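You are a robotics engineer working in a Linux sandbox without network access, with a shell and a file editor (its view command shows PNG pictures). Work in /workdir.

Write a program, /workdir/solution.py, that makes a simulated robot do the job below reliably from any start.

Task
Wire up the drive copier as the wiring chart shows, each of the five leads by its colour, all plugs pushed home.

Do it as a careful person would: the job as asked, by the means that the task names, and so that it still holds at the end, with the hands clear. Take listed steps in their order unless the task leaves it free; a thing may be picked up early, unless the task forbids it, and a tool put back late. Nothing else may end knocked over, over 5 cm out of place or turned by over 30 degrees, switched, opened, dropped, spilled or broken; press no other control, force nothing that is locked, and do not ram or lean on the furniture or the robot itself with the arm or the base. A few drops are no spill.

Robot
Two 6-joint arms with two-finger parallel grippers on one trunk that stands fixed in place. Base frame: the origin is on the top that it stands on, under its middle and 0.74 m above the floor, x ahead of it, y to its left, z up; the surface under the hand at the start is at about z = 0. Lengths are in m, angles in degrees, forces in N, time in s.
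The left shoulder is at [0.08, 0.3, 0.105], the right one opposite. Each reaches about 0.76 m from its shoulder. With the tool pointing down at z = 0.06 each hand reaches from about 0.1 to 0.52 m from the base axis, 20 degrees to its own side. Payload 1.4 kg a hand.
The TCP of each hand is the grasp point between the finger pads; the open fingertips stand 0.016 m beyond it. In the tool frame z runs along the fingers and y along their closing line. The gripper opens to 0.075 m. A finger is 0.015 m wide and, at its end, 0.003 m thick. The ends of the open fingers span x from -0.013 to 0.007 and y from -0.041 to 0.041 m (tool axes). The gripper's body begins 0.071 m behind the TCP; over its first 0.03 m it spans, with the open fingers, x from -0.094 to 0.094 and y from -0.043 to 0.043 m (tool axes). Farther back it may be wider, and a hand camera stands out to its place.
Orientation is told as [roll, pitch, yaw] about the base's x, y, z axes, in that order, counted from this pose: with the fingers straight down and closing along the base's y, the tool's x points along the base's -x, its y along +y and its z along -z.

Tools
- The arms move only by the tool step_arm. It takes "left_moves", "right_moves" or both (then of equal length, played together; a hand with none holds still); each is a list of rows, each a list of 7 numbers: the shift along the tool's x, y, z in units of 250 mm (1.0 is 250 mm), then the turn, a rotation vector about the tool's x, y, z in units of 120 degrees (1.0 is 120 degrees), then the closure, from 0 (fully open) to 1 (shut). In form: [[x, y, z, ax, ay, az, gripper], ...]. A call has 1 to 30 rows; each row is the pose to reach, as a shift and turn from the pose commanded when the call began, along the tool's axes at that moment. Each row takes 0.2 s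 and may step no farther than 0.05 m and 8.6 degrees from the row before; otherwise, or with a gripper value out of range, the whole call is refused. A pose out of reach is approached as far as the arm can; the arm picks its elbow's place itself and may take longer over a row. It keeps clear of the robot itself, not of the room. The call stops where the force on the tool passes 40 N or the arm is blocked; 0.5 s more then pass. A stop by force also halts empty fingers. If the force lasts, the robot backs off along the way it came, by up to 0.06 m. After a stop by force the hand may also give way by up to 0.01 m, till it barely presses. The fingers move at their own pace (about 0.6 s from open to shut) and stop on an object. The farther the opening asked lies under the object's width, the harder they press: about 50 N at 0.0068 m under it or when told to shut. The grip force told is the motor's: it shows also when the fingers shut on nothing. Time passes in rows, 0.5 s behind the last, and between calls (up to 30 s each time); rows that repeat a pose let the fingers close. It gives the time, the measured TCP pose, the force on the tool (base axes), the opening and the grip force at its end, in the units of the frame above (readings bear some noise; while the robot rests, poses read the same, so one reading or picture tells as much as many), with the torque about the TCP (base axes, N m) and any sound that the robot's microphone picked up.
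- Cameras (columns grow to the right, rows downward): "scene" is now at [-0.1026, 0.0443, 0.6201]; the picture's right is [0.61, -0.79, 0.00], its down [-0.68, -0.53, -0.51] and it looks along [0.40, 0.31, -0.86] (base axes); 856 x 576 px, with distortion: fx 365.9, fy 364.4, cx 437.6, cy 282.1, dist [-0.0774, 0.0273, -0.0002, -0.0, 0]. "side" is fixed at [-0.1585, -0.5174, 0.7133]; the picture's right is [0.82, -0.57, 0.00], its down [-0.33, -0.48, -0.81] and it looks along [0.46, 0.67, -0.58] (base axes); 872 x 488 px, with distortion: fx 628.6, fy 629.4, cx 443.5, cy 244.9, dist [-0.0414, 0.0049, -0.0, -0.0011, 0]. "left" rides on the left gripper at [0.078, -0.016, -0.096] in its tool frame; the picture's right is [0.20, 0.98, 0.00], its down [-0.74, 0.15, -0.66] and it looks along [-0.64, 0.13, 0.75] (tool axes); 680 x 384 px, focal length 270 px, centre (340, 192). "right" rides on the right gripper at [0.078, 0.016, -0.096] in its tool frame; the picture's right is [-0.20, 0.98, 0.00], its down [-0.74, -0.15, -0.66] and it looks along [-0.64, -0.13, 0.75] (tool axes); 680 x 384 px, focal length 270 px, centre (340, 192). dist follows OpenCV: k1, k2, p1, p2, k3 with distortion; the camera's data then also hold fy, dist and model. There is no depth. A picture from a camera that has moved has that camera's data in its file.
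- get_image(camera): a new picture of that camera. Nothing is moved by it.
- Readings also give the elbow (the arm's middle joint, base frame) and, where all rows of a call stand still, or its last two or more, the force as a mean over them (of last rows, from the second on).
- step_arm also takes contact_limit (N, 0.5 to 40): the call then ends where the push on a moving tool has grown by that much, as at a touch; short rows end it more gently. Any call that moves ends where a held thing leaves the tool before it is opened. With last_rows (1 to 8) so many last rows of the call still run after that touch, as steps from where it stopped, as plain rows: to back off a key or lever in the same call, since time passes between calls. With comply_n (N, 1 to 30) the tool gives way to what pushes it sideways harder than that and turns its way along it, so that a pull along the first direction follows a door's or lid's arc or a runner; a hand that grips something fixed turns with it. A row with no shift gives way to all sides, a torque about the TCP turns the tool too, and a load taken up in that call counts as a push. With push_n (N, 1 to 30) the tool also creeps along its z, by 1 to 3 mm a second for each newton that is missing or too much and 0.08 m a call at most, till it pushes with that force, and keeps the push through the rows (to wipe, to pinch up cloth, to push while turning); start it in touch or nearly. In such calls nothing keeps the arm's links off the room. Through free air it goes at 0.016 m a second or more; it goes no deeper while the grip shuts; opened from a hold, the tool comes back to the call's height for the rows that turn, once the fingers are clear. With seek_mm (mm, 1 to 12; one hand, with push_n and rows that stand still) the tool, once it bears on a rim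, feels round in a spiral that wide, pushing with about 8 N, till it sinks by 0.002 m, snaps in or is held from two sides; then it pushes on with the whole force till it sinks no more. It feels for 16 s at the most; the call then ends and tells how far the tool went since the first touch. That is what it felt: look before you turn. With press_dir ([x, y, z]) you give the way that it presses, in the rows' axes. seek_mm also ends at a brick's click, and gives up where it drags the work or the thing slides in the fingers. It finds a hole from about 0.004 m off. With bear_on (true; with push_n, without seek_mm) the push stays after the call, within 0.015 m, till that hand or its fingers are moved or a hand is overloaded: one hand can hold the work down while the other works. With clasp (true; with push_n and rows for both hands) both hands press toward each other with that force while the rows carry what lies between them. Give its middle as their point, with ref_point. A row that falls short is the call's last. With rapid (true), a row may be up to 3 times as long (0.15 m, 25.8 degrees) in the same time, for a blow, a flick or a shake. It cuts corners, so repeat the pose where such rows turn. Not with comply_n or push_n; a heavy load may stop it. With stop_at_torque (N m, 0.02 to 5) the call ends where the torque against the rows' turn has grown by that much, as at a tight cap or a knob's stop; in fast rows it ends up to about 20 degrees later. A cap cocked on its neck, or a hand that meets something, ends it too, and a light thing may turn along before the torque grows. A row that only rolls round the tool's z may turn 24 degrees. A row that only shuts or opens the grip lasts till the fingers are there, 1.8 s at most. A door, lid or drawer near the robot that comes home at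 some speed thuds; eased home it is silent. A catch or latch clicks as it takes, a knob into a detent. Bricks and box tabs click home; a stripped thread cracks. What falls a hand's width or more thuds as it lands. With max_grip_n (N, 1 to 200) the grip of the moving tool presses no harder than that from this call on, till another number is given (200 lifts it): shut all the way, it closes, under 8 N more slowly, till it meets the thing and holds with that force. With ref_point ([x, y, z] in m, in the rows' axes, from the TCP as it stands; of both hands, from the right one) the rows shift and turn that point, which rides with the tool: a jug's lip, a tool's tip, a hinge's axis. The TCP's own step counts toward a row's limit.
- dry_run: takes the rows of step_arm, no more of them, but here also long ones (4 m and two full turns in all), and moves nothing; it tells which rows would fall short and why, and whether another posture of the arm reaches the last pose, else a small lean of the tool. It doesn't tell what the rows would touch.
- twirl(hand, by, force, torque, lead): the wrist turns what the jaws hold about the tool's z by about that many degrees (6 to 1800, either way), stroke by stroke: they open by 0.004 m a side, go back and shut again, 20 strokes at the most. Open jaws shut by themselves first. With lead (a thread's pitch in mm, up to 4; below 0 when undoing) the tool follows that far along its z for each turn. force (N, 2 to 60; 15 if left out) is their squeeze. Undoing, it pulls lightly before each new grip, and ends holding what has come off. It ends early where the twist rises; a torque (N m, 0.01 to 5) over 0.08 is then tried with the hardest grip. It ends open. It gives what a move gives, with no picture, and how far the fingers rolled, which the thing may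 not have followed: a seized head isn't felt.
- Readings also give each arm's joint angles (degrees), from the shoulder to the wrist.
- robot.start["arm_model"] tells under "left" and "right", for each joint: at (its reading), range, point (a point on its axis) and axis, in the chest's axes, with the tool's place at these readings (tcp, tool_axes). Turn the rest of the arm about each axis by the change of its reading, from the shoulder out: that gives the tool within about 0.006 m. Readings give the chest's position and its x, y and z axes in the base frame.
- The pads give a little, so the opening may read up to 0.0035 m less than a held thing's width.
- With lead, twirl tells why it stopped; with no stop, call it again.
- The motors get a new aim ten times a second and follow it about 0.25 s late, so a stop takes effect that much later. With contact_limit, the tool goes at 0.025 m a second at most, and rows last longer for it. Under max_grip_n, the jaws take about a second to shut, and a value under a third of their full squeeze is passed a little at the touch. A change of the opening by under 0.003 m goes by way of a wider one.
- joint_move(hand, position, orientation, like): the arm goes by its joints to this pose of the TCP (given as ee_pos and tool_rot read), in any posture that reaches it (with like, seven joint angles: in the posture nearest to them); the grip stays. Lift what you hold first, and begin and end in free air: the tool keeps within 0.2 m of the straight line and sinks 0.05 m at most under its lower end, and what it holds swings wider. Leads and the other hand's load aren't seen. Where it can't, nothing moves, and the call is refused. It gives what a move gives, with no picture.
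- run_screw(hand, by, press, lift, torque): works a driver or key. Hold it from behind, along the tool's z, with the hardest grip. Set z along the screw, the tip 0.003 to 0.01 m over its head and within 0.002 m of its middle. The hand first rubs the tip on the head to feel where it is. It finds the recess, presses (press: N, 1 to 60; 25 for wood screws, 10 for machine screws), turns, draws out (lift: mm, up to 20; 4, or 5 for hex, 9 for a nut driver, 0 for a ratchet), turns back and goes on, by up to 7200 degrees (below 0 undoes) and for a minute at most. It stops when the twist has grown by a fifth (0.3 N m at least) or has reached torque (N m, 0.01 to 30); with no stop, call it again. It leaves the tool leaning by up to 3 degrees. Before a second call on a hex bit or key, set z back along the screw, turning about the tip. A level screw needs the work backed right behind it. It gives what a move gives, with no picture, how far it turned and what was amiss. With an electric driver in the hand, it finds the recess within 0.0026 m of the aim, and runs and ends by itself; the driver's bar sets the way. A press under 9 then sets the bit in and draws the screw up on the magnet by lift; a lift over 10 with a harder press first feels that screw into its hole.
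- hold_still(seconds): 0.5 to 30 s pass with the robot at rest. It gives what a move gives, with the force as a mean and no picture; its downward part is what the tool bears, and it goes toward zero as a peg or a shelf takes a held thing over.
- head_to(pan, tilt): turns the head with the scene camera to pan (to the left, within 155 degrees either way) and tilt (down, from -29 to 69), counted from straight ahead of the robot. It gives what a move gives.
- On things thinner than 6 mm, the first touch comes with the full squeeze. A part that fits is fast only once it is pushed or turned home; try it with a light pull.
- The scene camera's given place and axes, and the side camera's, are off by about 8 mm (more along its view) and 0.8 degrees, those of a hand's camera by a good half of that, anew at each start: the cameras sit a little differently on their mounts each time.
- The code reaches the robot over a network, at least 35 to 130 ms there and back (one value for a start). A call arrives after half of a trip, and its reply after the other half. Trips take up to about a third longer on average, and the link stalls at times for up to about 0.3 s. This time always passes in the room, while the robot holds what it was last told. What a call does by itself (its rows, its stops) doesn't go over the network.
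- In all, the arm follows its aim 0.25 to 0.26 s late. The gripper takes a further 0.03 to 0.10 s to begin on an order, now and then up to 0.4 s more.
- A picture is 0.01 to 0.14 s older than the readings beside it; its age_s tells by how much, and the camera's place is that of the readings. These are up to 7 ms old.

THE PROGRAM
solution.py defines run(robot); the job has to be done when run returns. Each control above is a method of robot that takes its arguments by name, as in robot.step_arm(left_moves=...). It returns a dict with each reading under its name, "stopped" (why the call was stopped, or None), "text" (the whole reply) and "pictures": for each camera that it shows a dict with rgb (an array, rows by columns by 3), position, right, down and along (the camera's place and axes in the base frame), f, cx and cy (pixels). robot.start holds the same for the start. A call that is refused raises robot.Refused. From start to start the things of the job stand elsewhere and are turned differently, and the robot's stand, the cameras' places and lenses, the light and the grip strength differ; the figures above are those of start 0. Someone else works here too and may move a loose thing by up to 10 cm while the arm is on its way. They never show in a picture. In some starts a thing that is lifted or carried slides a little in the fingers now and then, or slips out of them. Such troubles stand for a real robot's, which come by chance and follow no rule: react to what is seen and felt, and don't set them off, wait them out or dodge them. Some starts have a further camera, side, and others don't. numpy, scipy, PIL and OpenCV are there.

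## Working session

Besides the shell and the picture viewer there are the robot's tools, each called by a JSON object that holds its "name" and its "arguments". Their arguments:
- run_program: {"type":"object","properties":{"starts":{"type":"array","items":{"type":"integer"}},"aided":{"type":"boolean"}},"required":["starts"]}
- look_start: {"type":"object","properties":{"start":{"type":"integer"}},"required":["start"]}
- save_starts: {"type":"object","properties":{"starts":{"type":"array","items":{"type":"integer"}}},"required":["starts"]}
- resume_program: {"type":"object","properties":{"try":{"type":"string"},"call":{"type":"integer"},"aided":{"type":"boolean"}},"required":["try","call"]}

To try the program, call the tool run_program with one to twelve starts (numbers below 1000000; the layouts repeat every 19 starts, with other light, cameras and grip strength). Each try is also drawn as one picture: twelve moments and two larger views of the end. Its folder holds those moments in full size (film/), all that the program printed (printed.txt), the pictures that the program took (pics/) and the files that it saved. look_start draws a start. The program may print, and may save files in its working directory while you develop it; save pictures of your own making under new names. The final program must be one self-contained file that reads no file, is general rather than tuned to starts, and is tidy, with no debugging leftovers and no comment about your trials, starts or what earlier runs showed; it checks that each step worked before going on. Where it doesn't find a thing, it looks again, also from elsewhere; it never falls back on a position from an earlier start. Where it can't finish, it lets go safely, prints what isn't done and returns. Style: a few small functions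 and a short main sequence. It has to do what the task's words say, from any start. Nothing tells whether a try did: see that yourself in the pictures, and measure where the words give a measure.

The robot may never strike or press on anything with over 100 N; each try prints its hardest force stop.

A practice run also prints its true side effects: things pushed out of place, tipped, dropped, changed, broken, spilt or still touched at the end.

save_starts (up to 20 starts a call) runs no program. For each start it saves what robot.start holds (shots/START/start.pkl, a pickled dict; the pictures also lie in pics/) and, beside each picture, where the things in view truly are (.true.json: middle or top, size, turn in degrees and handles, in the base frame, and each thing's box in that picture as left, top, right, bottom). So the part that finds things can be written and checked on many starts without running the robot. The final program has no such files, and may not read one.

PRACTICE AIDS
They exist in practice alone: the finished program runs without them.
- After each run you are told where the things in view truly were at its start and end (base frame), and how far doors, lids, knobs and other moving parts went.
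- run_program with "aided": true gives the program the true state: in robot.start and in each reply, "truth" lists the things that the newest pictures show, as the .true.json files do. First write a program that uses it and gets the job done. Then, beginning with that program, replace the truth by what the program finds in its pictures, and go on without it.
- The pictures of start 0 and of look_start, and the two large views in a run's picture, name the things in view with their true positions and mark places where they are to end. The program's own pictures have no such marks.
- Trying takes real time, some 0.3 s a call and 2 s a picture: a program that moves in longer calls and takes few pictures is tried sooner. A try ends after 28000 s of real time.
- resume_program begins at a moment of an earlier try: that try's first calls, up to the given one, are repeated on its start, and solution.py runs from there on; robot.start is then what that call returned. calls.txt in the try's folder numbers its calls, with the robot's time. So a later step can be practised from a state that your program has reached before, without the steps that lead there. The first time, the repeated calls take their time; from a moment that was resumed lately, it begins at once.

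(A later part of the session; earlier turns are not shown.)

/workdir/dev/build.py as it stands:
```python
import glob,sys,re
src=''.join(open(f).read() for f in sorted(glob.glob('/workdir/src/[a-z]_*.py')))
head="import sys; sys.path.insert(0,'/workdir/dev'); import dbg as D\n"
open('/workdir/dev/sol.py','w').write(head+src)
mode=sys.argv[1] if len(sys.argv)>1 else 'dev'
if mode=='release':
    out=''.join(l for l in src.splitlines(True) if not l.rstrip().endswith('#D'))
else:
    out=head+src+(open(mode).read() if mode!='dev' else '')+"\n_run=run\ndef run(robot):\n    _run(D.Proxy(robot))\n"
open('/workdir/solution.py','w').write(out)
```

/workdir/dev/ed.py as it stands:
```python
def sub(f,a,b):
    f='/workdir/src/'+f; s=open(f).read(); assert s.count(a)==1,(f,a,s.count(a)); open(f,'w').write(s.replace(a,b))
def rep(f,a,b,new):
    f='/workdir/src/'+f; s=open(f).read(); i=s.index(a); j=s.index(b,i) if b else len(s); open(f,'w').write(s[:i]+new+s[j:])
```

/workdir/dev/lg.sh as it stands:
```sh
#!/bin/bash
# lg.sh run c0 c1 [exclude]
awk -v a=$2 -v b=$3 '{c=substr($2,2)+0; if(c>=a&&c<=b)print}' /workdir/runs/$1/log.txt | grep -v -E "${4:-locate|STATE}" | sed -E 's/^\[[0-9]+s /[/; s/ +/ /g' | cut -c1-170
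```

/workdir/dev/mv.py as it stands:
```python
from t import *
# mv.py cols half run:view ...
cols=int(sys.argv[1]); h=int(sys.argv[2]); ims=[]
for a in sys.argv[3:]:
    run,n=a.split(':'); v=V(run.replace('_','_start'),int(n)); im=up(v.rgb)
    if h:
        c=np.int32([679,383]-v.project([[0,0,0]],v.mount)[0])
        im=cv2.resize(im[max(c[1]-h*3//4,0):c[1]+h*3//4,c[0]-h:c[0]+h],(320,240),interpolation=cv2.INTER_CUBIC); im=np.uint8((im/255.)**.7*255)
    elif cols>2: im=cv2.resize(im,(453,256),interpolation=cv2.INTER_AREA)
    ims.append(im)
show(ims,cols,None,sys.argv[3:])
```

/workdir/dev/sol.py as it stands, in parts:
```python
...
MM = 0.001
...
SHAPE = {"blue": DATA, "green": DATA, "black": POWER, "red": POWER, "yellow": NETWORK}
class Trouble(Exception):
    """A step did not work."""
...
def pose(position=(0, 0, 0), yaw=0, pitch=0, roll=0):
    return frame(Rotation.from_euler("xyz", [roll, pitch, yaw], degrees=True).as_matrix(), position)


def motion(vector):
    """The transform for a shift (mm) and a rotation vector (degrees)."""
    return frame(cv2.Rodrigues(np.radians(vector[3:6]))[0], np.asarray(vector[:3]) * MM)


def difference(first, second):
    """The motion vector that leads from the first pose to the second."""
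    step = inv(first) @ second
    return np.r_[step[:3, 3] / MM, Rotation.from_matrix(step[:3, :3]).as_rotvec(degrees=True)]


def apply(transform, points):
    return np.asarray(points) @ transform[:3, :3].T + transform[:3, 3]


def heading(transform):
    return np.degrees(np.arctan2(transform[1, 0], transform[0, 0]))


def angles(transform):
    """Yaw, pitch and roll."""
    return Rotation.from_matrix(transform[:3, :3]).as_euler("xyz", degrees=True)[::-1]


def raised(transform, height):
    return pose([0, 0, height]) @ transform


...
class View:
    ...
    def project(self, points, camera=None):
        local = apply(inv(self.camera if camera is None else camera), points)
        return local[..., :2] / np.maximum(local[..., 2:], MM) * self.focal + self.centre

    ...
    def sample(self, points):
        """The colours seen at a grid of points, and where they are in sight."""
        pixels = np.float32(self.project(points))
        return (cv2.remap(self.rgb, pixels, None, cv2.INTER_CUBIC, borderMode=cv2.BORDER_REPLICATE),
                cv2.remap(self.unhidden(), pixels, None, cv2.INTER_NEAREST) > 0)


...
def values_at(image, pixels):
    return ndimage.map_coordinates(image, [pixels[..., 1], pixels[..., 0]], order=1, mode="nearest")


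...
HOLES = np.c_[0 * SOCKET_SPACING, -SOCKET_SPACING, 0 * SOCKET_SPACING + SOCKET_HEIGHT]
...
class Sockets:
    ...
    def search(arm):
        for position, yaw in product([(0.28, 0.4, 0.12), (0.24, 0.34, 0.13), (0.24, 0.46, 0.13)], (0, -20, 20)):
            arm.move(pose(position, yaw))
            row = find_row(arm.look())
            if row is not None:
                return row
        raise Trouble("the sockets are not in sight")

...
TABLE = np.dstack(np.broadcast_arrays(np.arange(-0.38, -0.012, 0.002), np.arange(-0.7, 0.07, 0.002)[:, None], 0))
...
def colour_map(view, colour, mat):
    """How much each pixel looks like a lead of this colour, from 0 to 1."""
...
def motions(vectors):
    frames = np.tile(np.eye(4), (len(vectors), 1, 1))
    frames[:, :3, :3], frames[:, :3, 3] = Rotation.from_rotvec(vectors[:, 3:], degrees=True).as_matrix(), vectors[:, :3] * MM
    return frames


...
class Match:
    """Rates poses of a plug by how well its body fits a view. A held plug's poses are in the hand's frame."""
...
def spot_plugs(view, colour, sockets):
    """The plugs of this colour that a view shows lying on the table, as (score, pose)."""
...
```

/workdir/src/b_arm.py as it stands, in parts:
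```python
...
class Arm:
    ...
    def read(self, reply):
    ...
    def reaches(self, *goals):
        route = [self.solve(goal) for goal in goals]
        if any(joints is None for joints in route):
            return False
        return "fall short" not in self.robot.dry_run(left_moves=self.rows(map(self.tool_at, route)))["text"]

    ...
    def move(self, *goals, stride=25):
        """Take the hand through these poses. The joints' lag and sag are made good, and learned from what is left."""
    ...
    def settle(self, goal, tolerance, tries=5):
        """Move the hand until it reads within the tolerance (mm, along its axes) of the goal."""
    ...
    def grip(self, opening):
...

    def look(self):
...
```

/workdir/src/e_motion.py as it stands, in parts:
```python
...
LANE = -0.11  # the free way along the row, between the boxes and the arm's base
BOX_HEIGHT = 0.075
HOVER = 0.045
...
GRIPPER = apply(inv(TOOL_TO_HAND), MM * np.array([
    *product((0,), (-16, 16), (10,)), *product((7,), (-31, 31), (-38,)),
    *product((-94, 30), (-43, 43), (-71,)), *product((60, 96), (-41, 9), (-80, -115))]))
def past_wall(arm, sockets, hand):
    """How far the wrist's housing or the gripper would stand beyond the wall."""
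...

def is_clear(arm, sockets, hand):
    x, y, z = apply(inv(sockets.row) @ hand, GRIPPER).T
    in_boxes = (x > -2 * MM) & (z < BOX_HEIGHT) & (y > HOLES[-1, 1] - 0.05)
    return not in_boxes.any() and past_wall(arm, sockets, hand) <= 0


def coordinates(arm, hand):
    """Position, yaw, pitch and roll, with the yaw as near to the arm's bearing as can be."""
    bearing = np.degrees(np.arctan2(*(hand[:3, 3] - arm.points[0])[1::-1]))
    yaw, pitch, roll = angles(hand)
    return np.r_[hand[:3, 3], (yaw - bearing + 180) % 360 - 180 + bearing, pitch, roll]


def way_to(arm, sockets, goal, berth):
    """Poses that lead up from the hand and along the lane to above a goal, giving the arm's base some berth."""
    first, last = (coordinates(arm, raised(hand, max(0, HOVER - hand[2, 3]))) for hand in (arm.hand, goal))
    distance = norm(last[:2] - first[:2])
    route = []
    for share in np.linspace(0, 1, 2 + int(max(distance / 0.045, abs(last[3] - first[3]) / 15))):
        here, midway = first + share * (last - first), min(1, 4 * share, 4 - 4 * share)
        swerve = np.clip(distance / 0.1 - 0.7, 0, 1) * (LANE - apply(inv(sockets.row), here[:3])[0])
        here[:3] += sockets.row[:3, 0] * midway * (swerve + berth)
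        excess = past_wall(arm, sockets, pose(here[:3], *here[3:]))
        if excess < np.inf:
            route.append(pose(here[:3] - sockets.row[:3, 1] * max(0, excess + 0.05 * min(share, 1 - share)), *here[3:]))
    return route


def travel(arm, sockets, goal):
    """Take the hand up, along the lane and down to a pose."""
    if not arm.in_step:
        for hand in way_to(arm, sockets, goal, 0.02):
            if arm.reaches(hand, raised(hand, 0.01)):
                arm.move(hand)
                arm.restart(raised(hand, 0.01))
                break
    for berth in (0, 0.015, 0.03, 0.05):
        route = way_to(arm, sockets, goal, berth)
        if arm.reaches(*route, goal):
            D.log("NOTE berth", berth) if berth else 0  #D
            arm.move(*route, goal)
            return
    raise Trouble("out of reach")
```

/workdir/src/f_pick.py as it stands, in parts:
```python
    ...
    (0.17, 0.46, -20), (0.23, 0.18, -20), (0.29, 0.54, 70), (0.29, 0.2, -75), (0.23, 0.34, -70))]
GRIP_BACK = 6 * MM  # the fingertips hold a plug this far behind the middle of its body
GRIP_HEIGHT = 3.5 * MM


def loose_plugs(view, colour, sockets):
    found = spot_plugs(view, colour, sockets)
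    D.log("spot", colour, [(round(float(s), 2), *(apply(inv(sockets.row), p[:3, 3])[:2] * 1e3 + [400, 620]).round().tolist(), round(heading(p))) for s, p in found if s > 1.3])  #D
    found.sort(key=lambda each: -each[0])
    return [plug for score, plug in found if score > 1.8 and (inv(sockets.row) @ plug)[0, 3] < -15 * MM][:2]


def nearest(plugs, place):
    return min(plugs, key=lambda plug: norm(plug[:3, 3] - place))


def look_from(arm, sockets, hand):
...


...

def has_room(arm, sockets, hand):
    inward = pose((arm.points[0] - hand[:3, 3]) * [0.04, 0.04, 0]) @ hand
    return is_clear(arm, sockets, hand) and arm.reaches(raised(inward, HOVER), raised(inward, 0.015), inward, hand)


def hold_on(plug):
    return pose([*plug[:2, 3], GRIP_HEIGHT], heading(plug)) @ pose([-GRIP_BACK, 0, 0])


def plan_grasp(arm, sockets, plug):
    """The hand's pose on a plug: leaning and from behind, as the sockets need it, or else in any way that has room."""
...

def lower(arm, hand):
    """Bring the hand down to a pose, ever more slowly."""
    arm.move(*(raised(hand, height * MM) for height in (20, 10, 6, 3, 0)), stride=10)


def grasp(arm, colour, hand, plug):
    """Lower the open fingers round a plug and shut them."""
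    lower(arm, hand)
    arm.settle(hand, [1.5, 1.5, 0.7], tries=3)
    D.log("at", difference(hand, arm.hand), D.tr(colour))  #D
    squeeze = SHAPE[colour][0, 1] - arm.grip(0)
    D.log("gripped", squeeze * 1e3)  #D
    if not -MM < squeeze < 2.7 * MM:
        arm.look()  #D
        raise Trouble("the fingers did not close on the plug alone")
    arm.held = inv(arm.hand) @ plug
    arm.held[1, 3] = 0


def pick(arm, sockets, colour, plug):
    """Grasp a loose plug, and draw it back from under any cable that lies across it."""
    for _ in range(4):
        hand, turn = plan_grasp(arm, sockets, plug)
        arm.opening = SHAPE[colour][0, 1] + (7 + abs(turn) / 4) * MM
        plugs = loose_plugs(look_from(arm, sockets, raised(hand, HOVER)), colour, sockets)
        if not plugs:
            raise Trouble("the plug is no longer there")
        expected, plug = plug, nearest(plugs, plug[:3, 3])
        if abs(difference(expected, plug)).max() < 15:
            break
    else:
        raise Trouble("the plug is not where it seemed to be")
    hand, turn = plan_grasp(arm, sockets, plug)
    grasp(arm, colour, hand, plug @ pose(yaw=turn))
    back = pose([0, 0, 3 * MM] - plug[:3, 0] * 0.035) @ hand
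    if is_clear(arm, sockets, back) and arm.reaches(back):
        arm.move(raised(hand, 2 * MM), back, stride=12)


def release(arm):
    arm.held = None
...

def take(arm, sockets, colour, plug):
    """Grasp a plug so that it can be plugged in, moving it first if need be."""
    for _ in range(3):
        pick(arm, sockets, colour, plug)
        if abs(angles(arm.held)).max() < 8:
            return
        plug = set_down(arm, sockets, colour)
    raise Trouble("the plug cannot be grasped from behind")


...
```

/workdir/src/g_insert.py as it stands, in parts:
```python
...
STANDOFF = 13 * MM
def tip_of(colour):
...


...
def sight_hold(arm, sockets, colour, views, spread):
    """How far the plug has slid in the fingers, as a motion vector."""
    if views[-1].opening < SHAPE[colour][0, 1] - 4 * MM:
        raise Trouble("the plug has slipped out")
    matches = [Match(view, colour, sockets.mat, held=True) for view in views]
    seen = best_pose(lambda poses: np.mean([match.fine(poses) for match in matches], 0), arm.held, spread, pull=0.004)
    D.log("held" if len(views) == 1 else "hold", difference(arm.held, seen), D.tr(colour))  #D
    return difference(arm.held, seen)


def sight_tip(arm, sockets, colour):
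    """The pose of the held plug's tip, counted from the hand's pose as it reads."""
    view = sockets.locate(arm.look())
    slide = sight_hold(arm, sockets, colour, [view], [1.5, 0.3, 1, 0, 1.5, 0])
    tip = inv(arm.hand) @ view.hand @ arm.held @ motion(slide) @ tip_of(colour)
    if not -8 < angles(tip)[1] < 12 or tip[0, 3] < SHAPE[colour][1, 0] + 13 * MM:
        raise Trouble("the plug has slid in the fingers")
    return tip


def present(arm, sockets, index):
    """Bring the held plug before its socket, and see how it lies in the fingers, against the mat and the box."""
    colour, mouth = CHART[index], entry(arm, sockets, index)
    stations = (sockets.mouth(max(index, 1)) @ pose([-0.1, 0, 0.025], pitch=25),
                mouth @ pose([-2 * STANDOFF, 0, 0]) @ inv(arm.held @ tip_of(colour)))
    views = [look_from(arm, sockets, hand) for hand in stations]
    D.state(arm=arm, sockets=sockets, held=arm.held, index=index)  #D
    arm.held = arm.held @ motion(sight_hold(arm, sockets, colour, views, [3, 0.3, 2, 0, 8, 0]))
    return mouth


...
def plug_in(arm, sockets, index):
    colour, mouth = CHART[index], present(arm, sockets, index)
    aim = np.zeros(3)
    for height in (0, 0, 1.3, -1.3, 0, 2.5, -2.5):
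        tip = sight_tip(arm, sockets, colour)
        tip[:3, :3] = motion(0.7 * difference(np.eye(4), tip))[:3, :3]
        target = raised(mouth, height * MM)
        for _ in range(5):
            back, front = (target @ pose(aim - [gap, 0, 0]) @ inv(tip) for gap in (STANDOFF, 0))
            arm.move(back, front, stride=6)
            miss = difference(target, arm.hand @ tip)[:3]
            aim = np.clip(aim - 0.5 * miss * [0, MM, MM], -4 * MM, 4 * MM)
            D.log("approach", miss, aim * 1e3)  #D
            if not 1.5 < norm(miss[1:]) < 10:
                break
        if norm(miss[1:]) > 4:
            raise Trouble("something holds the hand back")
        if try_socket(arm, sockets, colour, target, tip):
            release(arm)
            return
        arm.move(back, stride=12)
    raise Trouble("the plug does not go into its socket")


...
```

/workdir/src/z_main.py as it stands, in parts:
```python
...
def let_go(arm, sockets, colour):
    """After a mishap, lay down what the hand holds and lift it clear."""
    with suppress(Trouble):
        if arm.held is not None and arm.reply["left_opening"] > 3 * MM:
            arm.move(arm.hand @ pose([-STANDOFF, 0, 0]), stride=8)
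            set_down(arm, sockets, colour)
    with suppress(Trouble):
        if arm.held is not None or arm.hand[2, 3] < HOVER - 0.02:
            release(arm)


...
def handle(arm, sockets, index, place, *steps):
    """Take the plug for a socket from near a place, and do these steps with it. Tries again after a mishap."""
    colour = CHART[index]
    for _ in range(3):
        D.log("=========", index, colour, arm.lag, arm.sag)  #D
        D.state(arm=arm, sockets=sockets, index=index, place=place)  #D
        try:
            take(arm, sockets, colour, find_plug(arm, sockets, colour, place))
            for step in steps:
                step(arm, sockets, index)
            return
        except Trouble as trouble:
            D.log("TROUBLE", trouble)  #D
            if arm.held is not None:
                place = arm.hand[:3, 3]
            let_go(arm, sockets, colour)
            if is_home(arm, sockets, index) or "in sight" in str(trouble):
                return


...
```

View /workdir/view/a.png

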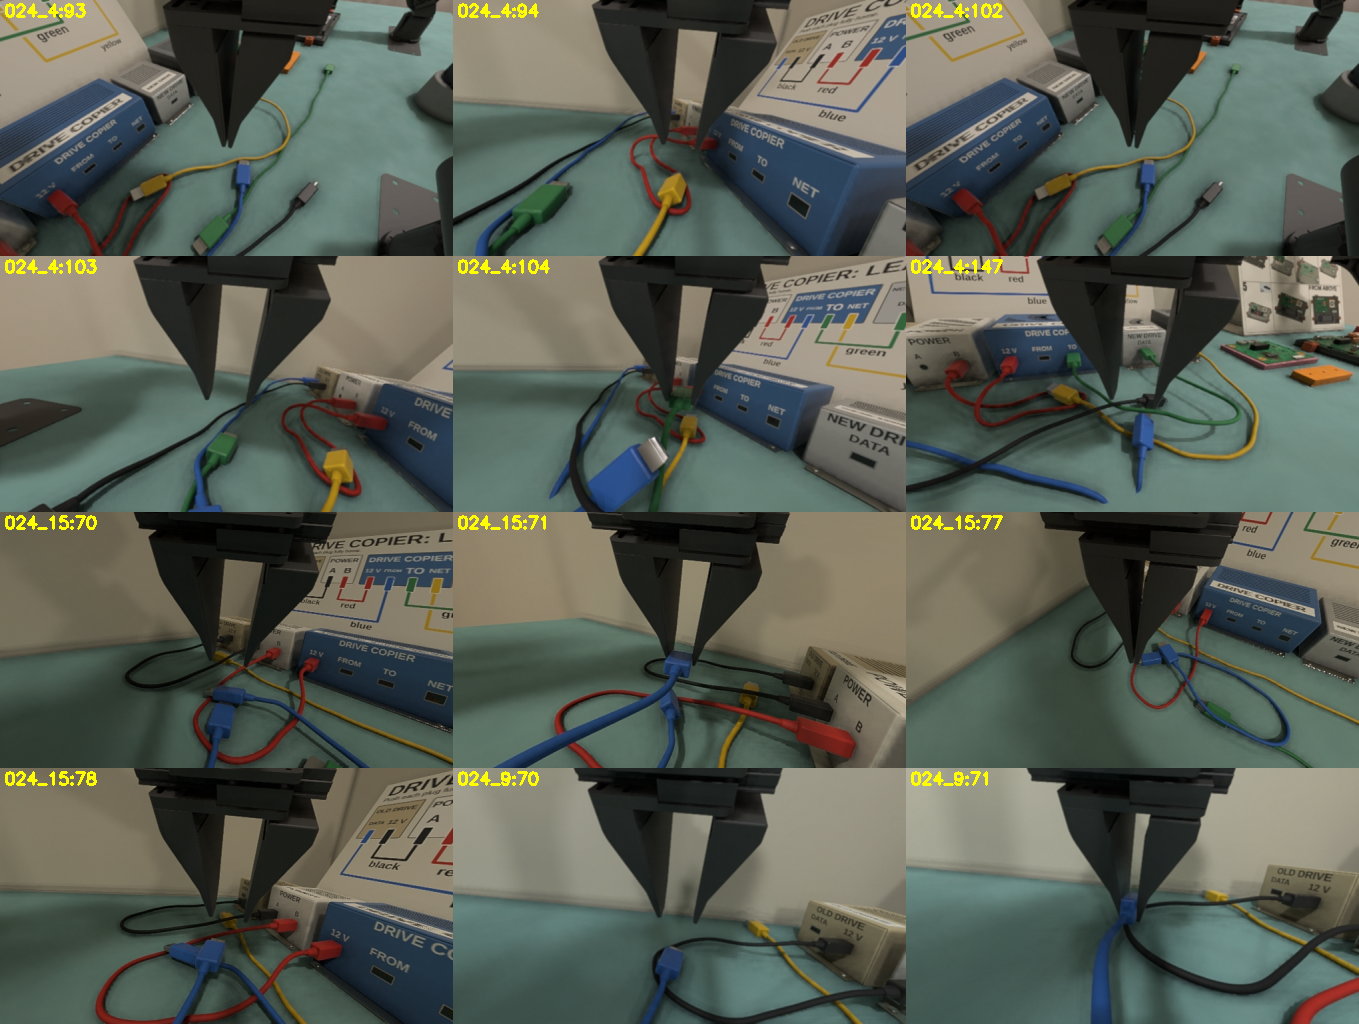

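```bash
cd /workdir/dev; python3 - <<'E'
from ed import *
sub('e_motion.py','''        here[:3] += sockets.row[:3, 0] * midway * (swerve + berth)
''','''        here[:3] += sockets.row[:3, 0] * (midway * swerve + min(1, 4 - 4 * share) * berth)
''')
sub('e_motion.py','''        if arm.reaches(*route, goal):
''','''        if not any(in_boxes(sockets, hand) for hand in route if berth) and arm.reaches(*route, goal):
''')
rep('e_motion.py','def is_clear','def coordinates','''def in_boxes(sockets, hand):
    x, y, z = apply(inv(sockets.row) @ hand, GRIPPER).T
    return np.any((x > -2 * MM) & (z < BOX_HEIGHT) & (y > HOLES[-1, 1] - 0.05))


def has_room(arm, sockets, hand):
    """Whether the hand can come down to a pose, clear of the boxes, the wall and the arm's own base."""
    if in_boxes(sockets, hand) or past_wall(arm, sockets, hand) > 0:
        return False
    inward = pose((arm.points[0] - hand[:3, 3]) * [0.04, 0.04, 0]) @ hand
    return arm.reaches(raised(inward, max(0, HOVER + 5 * MM - hand[2, 3])), raised(inward, 0.015), inward, hand)


''')
rep('f_pick.py','def has_room','def hold_on','')
sub('f_pick.py','GRIP_BACK = 6 * MM','GRIP_BACK = 7 * MM')
rep('f_pick.py','def loose_plugs','def nearest','''def loose_plugs(view, colour, sockets, expected=None):
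    """The loose plugs of this colour in a view. One that lies where it is expected need not look as good."""
    found = spot_plugs(view, colour, sockets)
    D.log("spot", colour, [(round(float(s), 2), *(apply(inv(sockets.row), p[:3, 3]) * 1e3 + [400, 620, 0]).round().tolist(), round(heading(p))) for s, p in found if s > 1.3])  #D
    found = [(score + 0.4 * (expected is not None and norm(plug[:3, 3] - expected) < 0.02), plug) for score, plug in found]
    found.sort(key=lambda each: -each[0])
    return [plug for score, plug in found if score > 1.8 and (inv(sockets.row) @ plug)[0, 3] < -15 * MM][:2]


''')
rep('f_pick.py','def lower','def take','''def lower(arm, hand):
    """Bring the hand down to a pose, ever more slowly."""
    arm.move(*(raised(hand, height * MM) for height in (25, 14, 10, 7, 4, 2, 0)), stride=10)


def grasp(arm, colour, hand, plug):
    """Lower the open fingers round a plug and shut them."""
    lower(arm, hand)
    arm.settle(hand, [1.5, 1.5, 0.7], tries=3)
    D.log("at", difference(hand, arm.hand), D.tr(colour))  #D
    opening = arm.grip(0)
    D.log("gripped", (SHAPE[colour][0, 1] - opening) * 1e3)  #D
    if opening > 7 * MM:
        arm.held = inv(arm.hand) @ plug
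        arm.held[1, 3] = 0
    if not 0 < SHAPE[colour][0, 1] - opening < 2.7 * MM:
        arm.look()  #D
        raise Trouble("the fingers did not close squarely on the plug")


def pick(arm, sockets, colour, plug):
    """Grasp a loose plug, and draw it back from under any cable that lies across it."""
    for _ in range(4):
        hand, turn = plan_grasp(arm, sockets, plug)
        arm.opening = SHAPE[colour][0, 1] + (7 + abs(turn) / 4) * MM
        ahead = raised(hand @ pose([max(0, angles(hand)[1] - 15) * MM, 0, max(0, angles(hand)[1] - 15) * MM]), HOVER)
        view = look_from(arm, sockets, ahead if has_room(arm, sockets, ahead) else raised(hand, HOVER))
        plugs = loose_plugs(view, colour, sockets, plug[:3, 3])
        if not plugs:
            raise Trouble("the plug is no longer there")
        expected, plug = plug, nearest(plugs, plug[:3, 3])
        if abs(difference(expected, plug)).max() < 15:
            break
    else:
        raise Trouble("the plug is not where it seemed to be")
    hand, turn = plan_grasp(arm, sockets, plug)
    grasp(arm, colour, hand, plug @ pose(yaw=turn))
    back = pose([0, 0, 0.018] - plug[:3, 0] * 0.035) @ hand
    arm.move(raised(hand, 9 * MM), *[back][:has_room(arm, sockets, back)], stride=7)


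def release(arm):
    arm.held = None
    arm.grip(min(arm.reply["left_opening"], 0.02) + 9 * MM)
    arm.move(raised(arm.hand, 0.02), stride=12)


def lay_near(arm, sockets, colour, spot):
    """Lay the held plug on a bare strip of the mat near a pose, where it can be grasped from behind. Gives its pose."""
    view = look_from(arm, sockets, pose([*spot[:2, 3], 0.08], np.clip(heading(spot @ inv(arm.held)), -90, 45), 25))
    bare = Match.read(colour_map(view, "mat", sockets.mat), np.float32(view.project(apply(sockets.row, TABLE)))) > 0.3
    seen = view.sample(apply(sockets.row, TABLE))[1]
    clearance = np.minimum(ndimage.distance_transform_edt(bare | ~seen, 2), np.where(seen, 20, 10))
    shifts = np.array(list(product(range(-60, 61, 12), range(-60, 61, 12), [0], [0], [0], range(-60, 61, 20))))
    plugs = pose([*spot[:2, 3], SHAPE[colour][0, 2] / 2 + MM], heading(spot)) @ motions(shifts)
    strips = np.array([apply(inv(sockets.row) @ plug, STRIP) for plug in plugs])
    merit = values_at(clearance, (strips - TABLE[0, 0])[..., :2] / (2 * MM)).mean(1) - norm(shifts, axis=1) / 20
    for plug in plugs[np.argsort(-merit)[:150]]:
        hand = plug @ inv(arm.held)
        if all(has_room(arm, sockets, each) for each in (*(hold_on(plug) @ pose([x, 0, 0]) for x in (0.03, -0.01)), hand)):
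            D.log("set down", apply(inv(sockets.row), plug[:3, 3]) * 1e3 + [400, 620, 0], heading(plug), merit.max())  #D
            travel(arm, sockets, raised(hand, HOVER))
            lower(arm, hand)
            release(arm)
            return plug
    raise Trouble("there is no room to lay the plug down")


def set_down(arm, sockets, colour):
    """Lay the held plug down toward the lane, turned somewhat toward the boxes. Gives its pose there."""
    plug = inv(sockets.row) @ arm.hand @ arm.held
    x, y = np.clip(LANE, plug[0, 3] - 0.08, plug[0, 3] + 0.08), np.clip(plug[1, 3], -0.5, -0.08)
    return lay_near(arm, sockets, colour, sockets.row @ pose([x, y, 0], 0.6 * heading(plug)))


''')
sub('f_pick.py','GRIP_HEIGHT = 3.5 * MM\n','GRIP_HEIGHT = 3.5 * MM\nSTRIP = np.outer([30, 20, 10, 0, -10, -20, -35, -55], [MM, 0, 0])  # along a plug and the start of its cable\n')
sub('g_insert.py','''    slide = sight_hold(arm, sockets, colour, [view], [1.5, 0.3, 1, 0, 1.5, 0])
    tip = inv(arm.hand) @ view.hand @ arm.held @ motion(slide) @ tip_of(colour)
    if not -8 < angles(tip)[1] < 12 or tip[0, 3] < SHAPE[colour][1, 0] + 13 * MM:
        raise Trouble("the plug has slid in the fingers")
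    return tip
''','''    return inv(arm.hand) @ view.hand @ sight_hold(arm, sockets, colour, [view], [1.5, 0.3, 1, 0, 1.5, 0]) @ tip_of(colour)
''')
sub('g_insert.py','''    """How far the plug has slid in the fingers, as a motion vector."""''','''    """The plug's pose in the hand, as these views show it."""''')
sub('g_insert.py','    return difference(arm.held, seen)\n','    return seen\n')
sub('g_insert.py','''    arm.held = arm.held @ motion(sight_hold(arm, sockets, colour, views, [3, 0.3, 2, 0, 8, 0]))
''','''    arm.held = sight_hold(arm, sockets, colour, views, [3, 0.3, 2, 0, 8, 0])
    if not -8 < angles(arm.held)[1] < 12 or arm.held[0, 3] < -MM:
        raise Trouble("the plug has slid in the fingers")
''')
sub('z_main.py','''    for _ in range(3):
        D.log("====''','''    for _ in range(5):
        D.log("====''')
sub('z_main.py','''            if arm.held is not None:
                place = arm.hand[:3, 3]
            let_go(arm, sockets, colour)
''','''            carried = arm.held is not None
            let_go(arm, sockets, colour)
            place = arm.hand[:3, 3] if carried else place
''')
sub('z_main.py','''            arm.move(arm.hand @ pose([-STANDOFF, 0, 0]), stride=8)
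''','''            arm.move(arm.hand @ pose([-STANDOFF, 0, 0] if arm.hand[2, 3] > 0.012 else [0, 0, 0.01]), stride=7)
''')
E
cd ..; python3 dev/build.py dev; grep -h " hold " runs/024*/log.txt | python3 -c "
import sys,re,numpy as np
o=[]
for l in sys.stdin:
    v=list(map(float,re.search(r'hold \[(.*?)\]',l).group(1).split())); t=[m for m in re.findall(r'\((\d+),(-?\d+),(\d+)\|(-?\d+),(\d+)',l) if 20<int(m[2])<35 and int(m[0])<370]
    if t: o.append((v[4],90-int(t[0][4])))
o=np.array(o); print(len(o),(o[:,0]-o[:,1]).mean(),(o[:,0]-o[:,1]).std(),o[abs(o).max(1)>4].round().tolist())"
```

```text
68 0.9235294117647059 3.3039151306157093 [[10.0, 9.0], [-14.0, 1.0], [-16.0, 0.0], [16.0, 3.0], [7.0, 6.0], [-28.0, -30.0]]
```

{"name": "run_program", "arguments": {"starts": [4,15,20,21,24], "aided": true}}

```text
start 4: the program ran to its end; ended at 479 s after 416 calls; force stops 0; side effects: none; picture: runs/025_start4/film.png
truly, at the start (base frame, m): yellow network lead middle [0.338, 0.363, 0.004]; yellow network plug middle [0.316, 0.559, 0.007], turned 0.0 degrees; yellow network plug middle [0.353, 0.168, 0.007], turned -178.0 degrees; red power lead middle [0.329, 0.448, 0.003]; red power plug middle [0.36, 0.638, 0.006], turned 2.0 degrees; red power plug middle [0.301, 0.26, 0.006], turned -172.0 degrees; green data lead middle [0.255, 0.364, 0.003]; green data plug middle [0.245, 0.561, 0.005], turned 3.0 degrees; green data plug middle [0.266, 0.167, 0.005], turned -177.0 degrees; black power lead middle [0.176, 0.44, 0.003]; black power plug middle [0.193, 0.636, 0.006], turned -5.0 degrees; black power plug middle [0.16, 0.243, 0.006], turned 175.0 degrees; blue data lead middle [0.159, 0.325, 0.003]; blue data plug middle [0.164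, 0.522, 0.005], turned 1.0 degrees; blue data plug middle [0.144, 0.129, 0.005], turned 175.0 degrees; knurled board screw middle [0.336, -0.272, 0.02], turned -90.0 degrees
truly, at the end (base frame, m): yellow network lead middle [0.286, 0.25, 0.012]; yellow network plug middle [0.388, 0.321, 0.026], turned -90.0 degrees; yellow network plug middle [0.388, 0.171, 0.026], turned -90.0 degrees; red power lead middle [0.333, 0.419, 0.011]; red power plug middle [0.385, 0.489, 0.026], turned -90.0 degrees; red power plug middle [0.385, 0.435, 0.026], turned -89.0 degrees; green data lead middle [0.281, 0.304, 0.013]; green data plug middle [0.385, 0.359, 0.026], turned -90.0 degrees; green data plug middle [0.385, 0.252, 0.026], turned -90.0 degrees; black power lead middle [0.28, 0.56, 0.011]; black power plug middle [0.385, 0.581, 0.025], turned -90.0 degrees; black power plug middle [0.385, 0.525, 0.025], turned -90.0 degrees; blue data lead middle [0.294, 0.506, 0.016]; blue data plug middle [0.385, 0.618, 0.026], turned -88.0 degrees; blue data plug middle [0.385, 0.397, 0.026], turned -90.0 degrees; knurled board screw middle [0.336, -0.272, 0.02], turned -90.0 degrees

start 15: the program ran to its end; ended at 481 s after 414 calls; force stops 0; side effects: none; picture: runs/025_start15/film.png
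truly, at the start (base frame, m): yellow network lead middle [0.328, 0.356, 0.003]; yellow network plug middle [0.342, 0.554, 0.007], turned -4.0 degrees; yellow network plug middle [0.315, 0.159, 0.007], turned 176.0 degrees; red power lead middle [0.294, 0.442, 0.003]; red power plug middle [0.29, 0.64, 0.006], turned 1.0 degrees; red power plug middle [0.295, 0.245, 0.006], turned -179.0 degrees; green data lead middle [0.246, 0.278, 0.003]; green data plug middle [0.255, 0.474, 0.005], turned -2.0 degrees; green data plug middle [0.239, 0.081, 0.005], turned 178.0 degrees; black power lead middle [0.219, 0.398, 0.003]; black power plug middle [0.22, 0.595, 0.006], turned 0.0 degrees; black power plug middle [0.217, 0.201, 0.006], turned 180.0 degrees; blue data lead middle [0.158, 0.295, 0.003]; blue data plug middle [0.131, 0.49, 0.005], turned 8.0 degrees; blue data plug middle [0.183, 0.1, 0.005], turned -172.0 degrees; knurled board screw middle [0.336, -0.272, 0.02], turned -90.0 degrees
truly, at the end (base frame, m): yellow network lead middle [0.286, 0.247, 0.012]; yellow network plug middle [0.388, 0.321, 0.026], turned -90.0 degrees; yellow network plug middle [0.388, 0.171, 0.026], turned -90.0 degrees; red power lead middle [0.28, 0.458, 0.012]; red power plug middle [0.385, 0.489, 0.026], turned -90.0 degrees; red power plug middle [0.385, 0.435, 0.026], turned -90.0 degrees; green data lead middle [0.281, 0.303, 0.013]; green data plug middle [0.385, 0.359, 0.026], turned -90.0 degrees; green data plug middle [0.385, 0.252, 0.025], turned -90.0 degrees; black power lead middle [0.28, 0.559, 0.011]; black power plug middle [0.385, 0.581, 0.026], turned -90.0 degrees; black power plug middle [0.385, 0.525, 0.025], turned -90.0 degrees; blue data lead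 middle [0.294, 0.506, 0.017]; blue data plug middle [0.385, 0.618, 0.026], turned -88.0 degrees; blue data plug middle [0.385, 0.397, 0.026], turned -90.0 degrees; knurled board screw middle [0.336, -0.272, 0.02], turned -90.0 degrees

start 20: the program ran to its end; ended at 1487 s after 1608 calls; force stops 0; side effects: none; picture: runs/025_start20/film.png
truly, at the start (base frame, m): yellow network lead middle [0.334, 0.394, 0.003]; yellow network plug middle [0.333, 0.592, 0.007], turned 0.0 degrees; yellow network plug middle [0.336, 0.196, 0.007], turned -179.0 degrees; red power lead middle [0.293, 0.448, 0.003]; red power plug middle [0.294, 0.646, 0.006], turned -1.0 degrees; red power plug middle [0.29, 0.251, 0.006], turned 179.0 degrees; green data lead middle [0.261, 0.326, 0.003]; green data plug middle [0.253, 0.523, 0.005], turned 3.0 degrees; green data plug middle [0.27, 0.129, 0.005], turned -177.0 degrees; black power lead middle [0.194, 0.44, 0.003]; black power plug middle [0.237, 0.632, 0.006], turned -12.0 degrees; black power plug middle [0.148, 0.248, 0.006], turned 171.0 degrees; blue data lead middle [0.179, 0.276, 0.004]; blue data plug middle [0.161, 0.469, 0.005], turned -8.0 degrees; blue data plug middle [0.211, 0.082, 0.005], turned -175.0 degrees; knurled board screw middle [0.336, -0.272, 0.02], turned -90.0 degrees
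truly, at the end (base frame, m): yellow network lead middle [0.304, 0.272, 0.019]; yellow network plug middle [0.388, 0.321, 0.026], turned -90.0 degrees; yellow network plug middle [0.388, 0.171, 0.026], turned -91.0 degrees; red power lead middle [0.249, 0.402, 0.014]; red power plug middle [0.273, 0.468, 0.009], turned -83.0 degrees; red power plug middle [0.384, 0.435, 0.027], turned -132.0 degrees; green data lead middle [0.277, 0.374, 0.01]; green data plug middle [0.265, 0.506, 0.01], turned -91.0 degrees; green data plug middle [0.385, 0.252, 0.026], turned -91.0 degrees; black power lead middle [0.328, 0.575, 0.025]; black power plug middle [0.276, 0.533, 0.01], turned -122.0 degrees; black power plug middle [0.385, 0.581, 0.026], turned -90.0 degrees; blue data lead middle [0.323, 0.491, 0.011]; blue data plug middle [0.384, 0.618, 0.026], turned -87.0 degrees; blue data plug middle [0.385, 0.397, 0.026], turned -90.0 degrees; knurled board screw middle [0.336, -0.272, 0.02], turned -90.0 degrees
Not done: the black plug is not home in socket 3 from the left.
Not done: the red plug is not home in socket 4 from the left.
Not done: the green plug is not home in socket 7 from the left.

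start 21: the program ran to its end; ended at 468 s after 383 calls; force stops 0; side effects: none; picture: runs/025_start21/film.png
truly, at the start (base frame, m): yellow network lead middle [0.344, 0.349, 0.003]; yellow network plug middle [0.359, 0.546, 0.007], turned 4.0 degrees; yellow network plug middle [0.313, 0.155, 0.007], turned 177.0 degrees; red power lead middle [0.333, 0.428, 0.004]; red power plug middle [0.306, 0.623, 0.006], turned 5.0 degrees; red power plug middle [0.346, 0.232, 0.006], turned -180.0 degrees; green data lead middle [0.251, 0.337, 0.003]; green data plug middle [0.246, 0.533, 0.005], turned 2.0 degrees; green data plug middle [0.258, 0.14, 0.005], turned -178.0 degrees; black power lead middle [0.2, 0.434, 0.003]; black power plug middle [0.172, 0.63, 0.006], turned 8.0 degrees; black power plug middle [0.228, 0.239, 0.006], turned -172.0 degrees; blue data lead middle [0.177, 0.343, 0.003]; blue data plug middle [0.17, 0.54, 0.005], turned 2.0 degrees; blue data plug middle [0.182, 0.146, 0.005], turned -178.0 degrees; knurled board screw middle [0.336, -0.272, 0.02], turned -90.0 degrees
truly, at the end (base frame, m): yellow network lead middle [0.286, 0.248, 0.013]; yellow network plug middle [0.388, 0.321, 0.026], turned -90.0 degrees; yellow network plug middle [0.388, 0.171, 0.026], turned -90.0 degrees; red power lead middle [0.28, 0.463, 0.012]; red power plug middle [0.385, 0.489, 0.026], turned -90.0 degrees; red power plug middle [0.385, 0.435, 0.026], turned -90.0 degrees; green data lead middle [0.281, 0.303, 0.013]; green data plug middle [0.385, 0.359, 0.026], turned -90.0 degrees; green data plug middle [0.385, 0.252, 0.026], turned -90.0 degrees; black power lead middle [0.28, 0.559, 0.011]; black power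 plug middle [0.385, 0.581, 0.025], turned -90.0 degrees; black power plug middle [0.385, 0.525, 0.026], turned -90.0 degrees; blue data lead middle [0.294, 0.506, 0.017]; blue data plug middle [0.385, 0.619, 0.026], turned -89.0 degrees; blue data plug middle [0.385, 0.397, 0.026], turned -90.0 degrees; knurled board screw middle [0.336, -0.272, 0.02], turned -90.0 degrees

start 24: the program ran to its end; ended at 824 s after 773 calls; force stops 0; side effects: none; picture: runs/025_start24/film.png
truly, at the start (base frame, m): yellow network lead middle [0.339, 0.355, 0.004]; yellow network plug middle [0.327, 0.551, 0.007], turned -6.0 degrees; yellow network plug middle [0.362, 0.159, 0.007], turned -177.0 degrees; red power lead middle [0.327, 0.431, 0.003]; red power plug middle [0.363, 0.613, 0.006], turned 15.0 degrees; red power plug middle [0.301, 0.247, 0.006], turned -172.0 degrees; green data lead middle [0.246, 0.325, 0.003]; green data plug middle [0.253, 0.521, 0.005], turned -2.0 degrees; green data plug middle [0.24, 0.127, 0.005], turned 178.0 degrees; black power lead middle [0.211, 0.445, 0.003]; black power plug middle [0.203, 0.642, 0.006], turned 2.0 degrees; black power plug middle [0.219, 0.248, 0.006], turned -178.0 degrees; blue data lead middle [0.143, 0.357, 0.003]; blue data plug middle [0.1, 0.55, 0.005], turned 12.0 degrees; blue data plug middle [0.184, 0.165, 0.005], turned -168.0 degrees; knurled board screw middle [0.336, -0.272, 0.02], turned -90.0 degrees
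truly, at the end (base frame, m): yellow network lead middle [0.286, 0.248, 0.012]; yellow network plug middle [0.388, 0.321, 0.026], turned -90.0 degrees; yellow network plug middle [0.388, 0.171, 0.026], turned -90.0 degrees; red power lead middle [0.327, 0.421, 0.012]; red power plug middle [0.385, 0.489, 0.026], turned -89.0 degrees; red power plug middle [0.385, 0.435, 0.026], turned -90.0 degrees; green data lead middle [0.281, 0.303, 0.013]; green data plug middle [0.385, 0.359, 0.026], turned -90.0 degrees; green data plug middle [0.385, 0.252, 0.026], turned -90.0 degrees; black power lead middle [0.281, 0.545, 0.011]; black power plug middle [0.385, 0.581, 0.025], turned -90.0 degrees; black power plug middle [0.385, 0.525, 0.025], turned -90.0 degrees; blue data lead middle [0.295, 0.502, 0.012]; blue data plug middle [0.385, 0.618, 0.026], turned -88.0 degrees; blue data plug middle [0.385, 0.397, 0.026], turned -90.0 degrees; knurled board screw middle [0.336, -0.272, 0.02], turned -90.0 degrees
```

```bash
cd /workdir; python3 dev/sum.py '025*' 8
```

```text
025_start4 476s c414  |8:GD |3:GaaapH |4:GaapH |1:GaapH |2:GDGapH |5:GapH |0:GaaaapH |9:GaapH |7:GapH |6:GaapH |8:GapH [0,0,0,0,0,0,0,0,0,0]
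025_start15 478s c412  |8:GD |3:GapH |4:GaapH |1:GaaphpaphpaaphpapH |2:GapH |5:GapapapH |0:GapH |9:GapH |7:GaapH |6:GapH |8:GapH [0,0,0,0,0,0,0,0,0,0]
025_start20 1484s c1606  |8:GD |3:GapH |4:GapH |1:GapH |2:G!D |2:GapH |5:G!D |5:G!D |5:GapH |0:GapH |9:GapH |7:G!D |7:G!D |7:GapH |6:G!D |6:G!D |6:G!D |6:G!D |6:G!D |8:GaapH |1:! |1:! |1:GDGDGapH |2:GDGDGD! |2:G!D |2:! |2:! |2:G!D |4:GaapH |6:G!D |6:G!D |6:G!D |6:! |6:G!D [-1,0,'out','out',-1,0,'out',0,0,0]
   2 c305 v41 there is no room to lay the plug down
   5 c369 v53 the plug has slid in the fingers
   5 c396 v58 the fingers did not close squarely on the plug
   c474 v73 ['heard: pop, pop']
   7 c511 v82 the fingers did not close squarely on the plug
   7 c544 v87 the fingers did not close squarely on the plug
   6 c611 v101 the fingers did not close squarely on the plug
   c628 v103 ['heard: pop']
   ... 18 more
   >> Not done: the black plug is not home in socket 3 from the left.
Not done: the red plug is not home in socket 4 from the left.
Not done: the green plug is not home in socket 7 from the left.
025_start21 464s c381  |8:GD |3:GaapH |4:GaapH |1:GapH |2:GapH |5:GapH |0:GapH |9:GapH |7:GaaapH |6:GapH |8:GapH [0,0,0,0,0,0,0,0,0,0]
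025_start24 820s c771  |8:GD |3:GDGapH |4:GapH |0:! |0:! |0:! |0:! |0:! |5:GaapH |1:GapH |2:GapH |9:GapH |7:GaapH |6:GaaaapaaapapH |8:GapH |0:GapH [0,0,0,0,0,0,0,0,0,0]
   0 c199 v46 the plug is out of reach
   0 c255 v58 the plug is out of reach
   0 c311 v70 the plug is out of reach
   0 c367 v82 the plug is out of reach
   0 c423 v94 the plug is out of reach
```

```bash
cd /workdir && dev/lg.sh 025_start24 28 42 'STATE|locate' | grep blue; dev/lg.sh 025_start24 150 200 'STATE|locate|!!' | cut -c1-130; dev/lg.sh 025_start20 140 480 'STATE|locate|!!|inspect|approach|held|press|push|spot' | cut -c1-130; cd dev;  python3 mv.py 3 0 025_20:15 025_20:20 025_20:39 025_20:41 025_20:43 025_20:50 025_20:52 025_20:56 025_20:66 025_20:72 025_20:78 025_20:79
```

```text
[c31 v14] spot blue [(2.49, 185.0, 164.0, 5.0, -77)]
[c34 v15] spot blue [(2.52, 183.0, 166.0, 5.0, -78)]
[c37 v16] spot blue []
[c40 v17] spot blue []
[c152 v37] spot blue []
[c155 v38] spot blue [(2.39, 98.0, 552.0, 5.0, 102)]
[c158 v39] spot blue [(2.43, 100.0, 554.0, 5.0, 102)]
[c161 v40] spot blue []
[c164 v41] spot blue [(2.46, 183.0, 166.0, 5.0, -77)]
[c167 v42] spot blue [(2.47, 184.0, 163.0, 5.0, -79)]
[c170 v43] spot blue [(2.26, 184.0, 164.0, 5.0, -78)]
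[c173 v44] spot blue []
[c176 v45] spot blue [(2.48, 185.0, 165.0, 5.0, -77)]
[c179 v46] spot blue [(2.47, 185.0, 164.0, 5.0, -76)]
[c199 v46] TROUBLE the plug is out of reach
[c140 v36] hold [-0.02 -0.09 0.1 0. 1.08 -0. ] (348,582,28|-90,90,h12) (154,272,6|163,90,h12)
[c147 v38] ========= 2 black [0.32 0.47 0.56 0.46 0.39 0.33] [-0.05 -0. -0.17 0.07 -0.05 -0.04]
[c175 v39] grasp 180 35 -20
[c207 v40] grasp 180 50 -10
[c211 v40] at [-1.88 -0.59 2.72 -0.07 -0.06 -0. ] (385,581,26|-90,91,h13) (159,285,6|157,90,h12)
[c212 v40] gripped 1.3
[c305 v41] TROUBLE there is no room to lay the plug down
[c312 v42] set down [278.17 306.18 7. ] -80.9211 18.5821
[c320 v43] ========= 2 black [0.31 0.46 0.63 0.54 0.4 0.33] [-0.08 0.02 -0.05 -0.09 -0.02 -0.06]
[c324 v44] grasp 0 0 0
[c329 v45] grasp 0 0 0
[c331 v45] at [-0.21 -0.27 0.19 -0.05 0.08 0.03] (385,581,26|-90,91,h13) (277,302,6|-174,90,h12)
[c332 v45] gripped 1.5
[c340 v47] hold [ 1.13 -0.01 0.72 -0. 0.4 0. ] (385,581,26|-90,91,h13) (350,526,27|-90,91,h13)
[c347 v49] ========= 5 blue [0.29 0.5 0.6 0.5 0.41 0.32] [-0.03 0.02 -0.06 -0.1 -0.02 -0.01]
[c351 v50] grasp 0 0 0
[c356 v51] grasp 0 0 0
[c360 v51] at [ 0.3 1.27 2.22 0.45 -0.11 0.08] (213,532,6|18,87,h12) (233,145,5|171,90,h10)
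[c361 v51] gripped 1.3
[c369 v53] hold [ 1.7 0.15 2.34 -0. -12.44 -0. ] (213,532,6|18,88,h12) (347,396,25|-90,91,h11)
[c369 v53] TROUBLE the plug has slid in the fingers
[c376 v54] set down [290.01 384.81 6. ] -0.594 17.5183
[c384 v55] ========= 5 blue [0.3 0.47 0.61 0.54 0.41 0.33] [-0.04 0.04 -0.07 -0.14 -0.02 -0.02]
[c388 v56] grasp 0 0 0
[c393 v57] grasp 0 0 0
[c394 v57] at [-0.09 0.33 0.24 -0.08 0.01 0.17] (213,532,6|18,88,h12) (286,380,9|-89,90,h17)
[c395 v57] gripped -1.1
[c396 v58] TROUBLE the fingers did not close squarely on the plug
[c403 v59] set down [290. 382. 6.] -22.9603 18.0429
[c413 v60] ========= 5 blue [0.3 0.47 0.6 0.52 0.41 0.33] [-0.04 0.04 -0.05 -0.19 -0.02 -0.02]
[c417 v61] grasp 0 0 0
[c422 v62] grasp 0 0 0
[c424 v62] at [-0.77 0.86 -0.05 0.29 0.05 0.13] (213,532,6|18,88,h12) (280,384,7|-110,90,h13)
[c425 v62] gripped 1.2
[c433 v64] hold [-2.27 -0.16 1.35 -0. 0.14 -0. ] (213,532,6|18,88,h12) (345,397,24|-89,91,h11)
[c440 v66] ========= 0 blue [0.3 0.45 0.59 0.54 0.41 0.33] [-0.03 0.06 -0.1 -0.24 -0.02 -0.03]
[c447 v68] grasp 0 0 0
[c452 v69] grasp 0 0 0
[c456 v69] at [ 2. -3.59 1.55 -0.89 -0.37 0.18] (212,536,6|28,90,h12) (385,397,26|-90,91,h11)
[c457 v69] gripped 1.1
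[c465 v71] hold [ 4.51 -0.13 1.61 0. 1.92 -0. ] (356,618,25|-87,90,h11) (385,397,26|-90,91,h11)
[c472 v73] ========= 9 yellow [0.31 0.48 0.6 0.59 0.42 0.35] [ 0.01 0.07 -0.15 -0.12 0. 0.02]
[c476 v74] grasp 0 0 0
```

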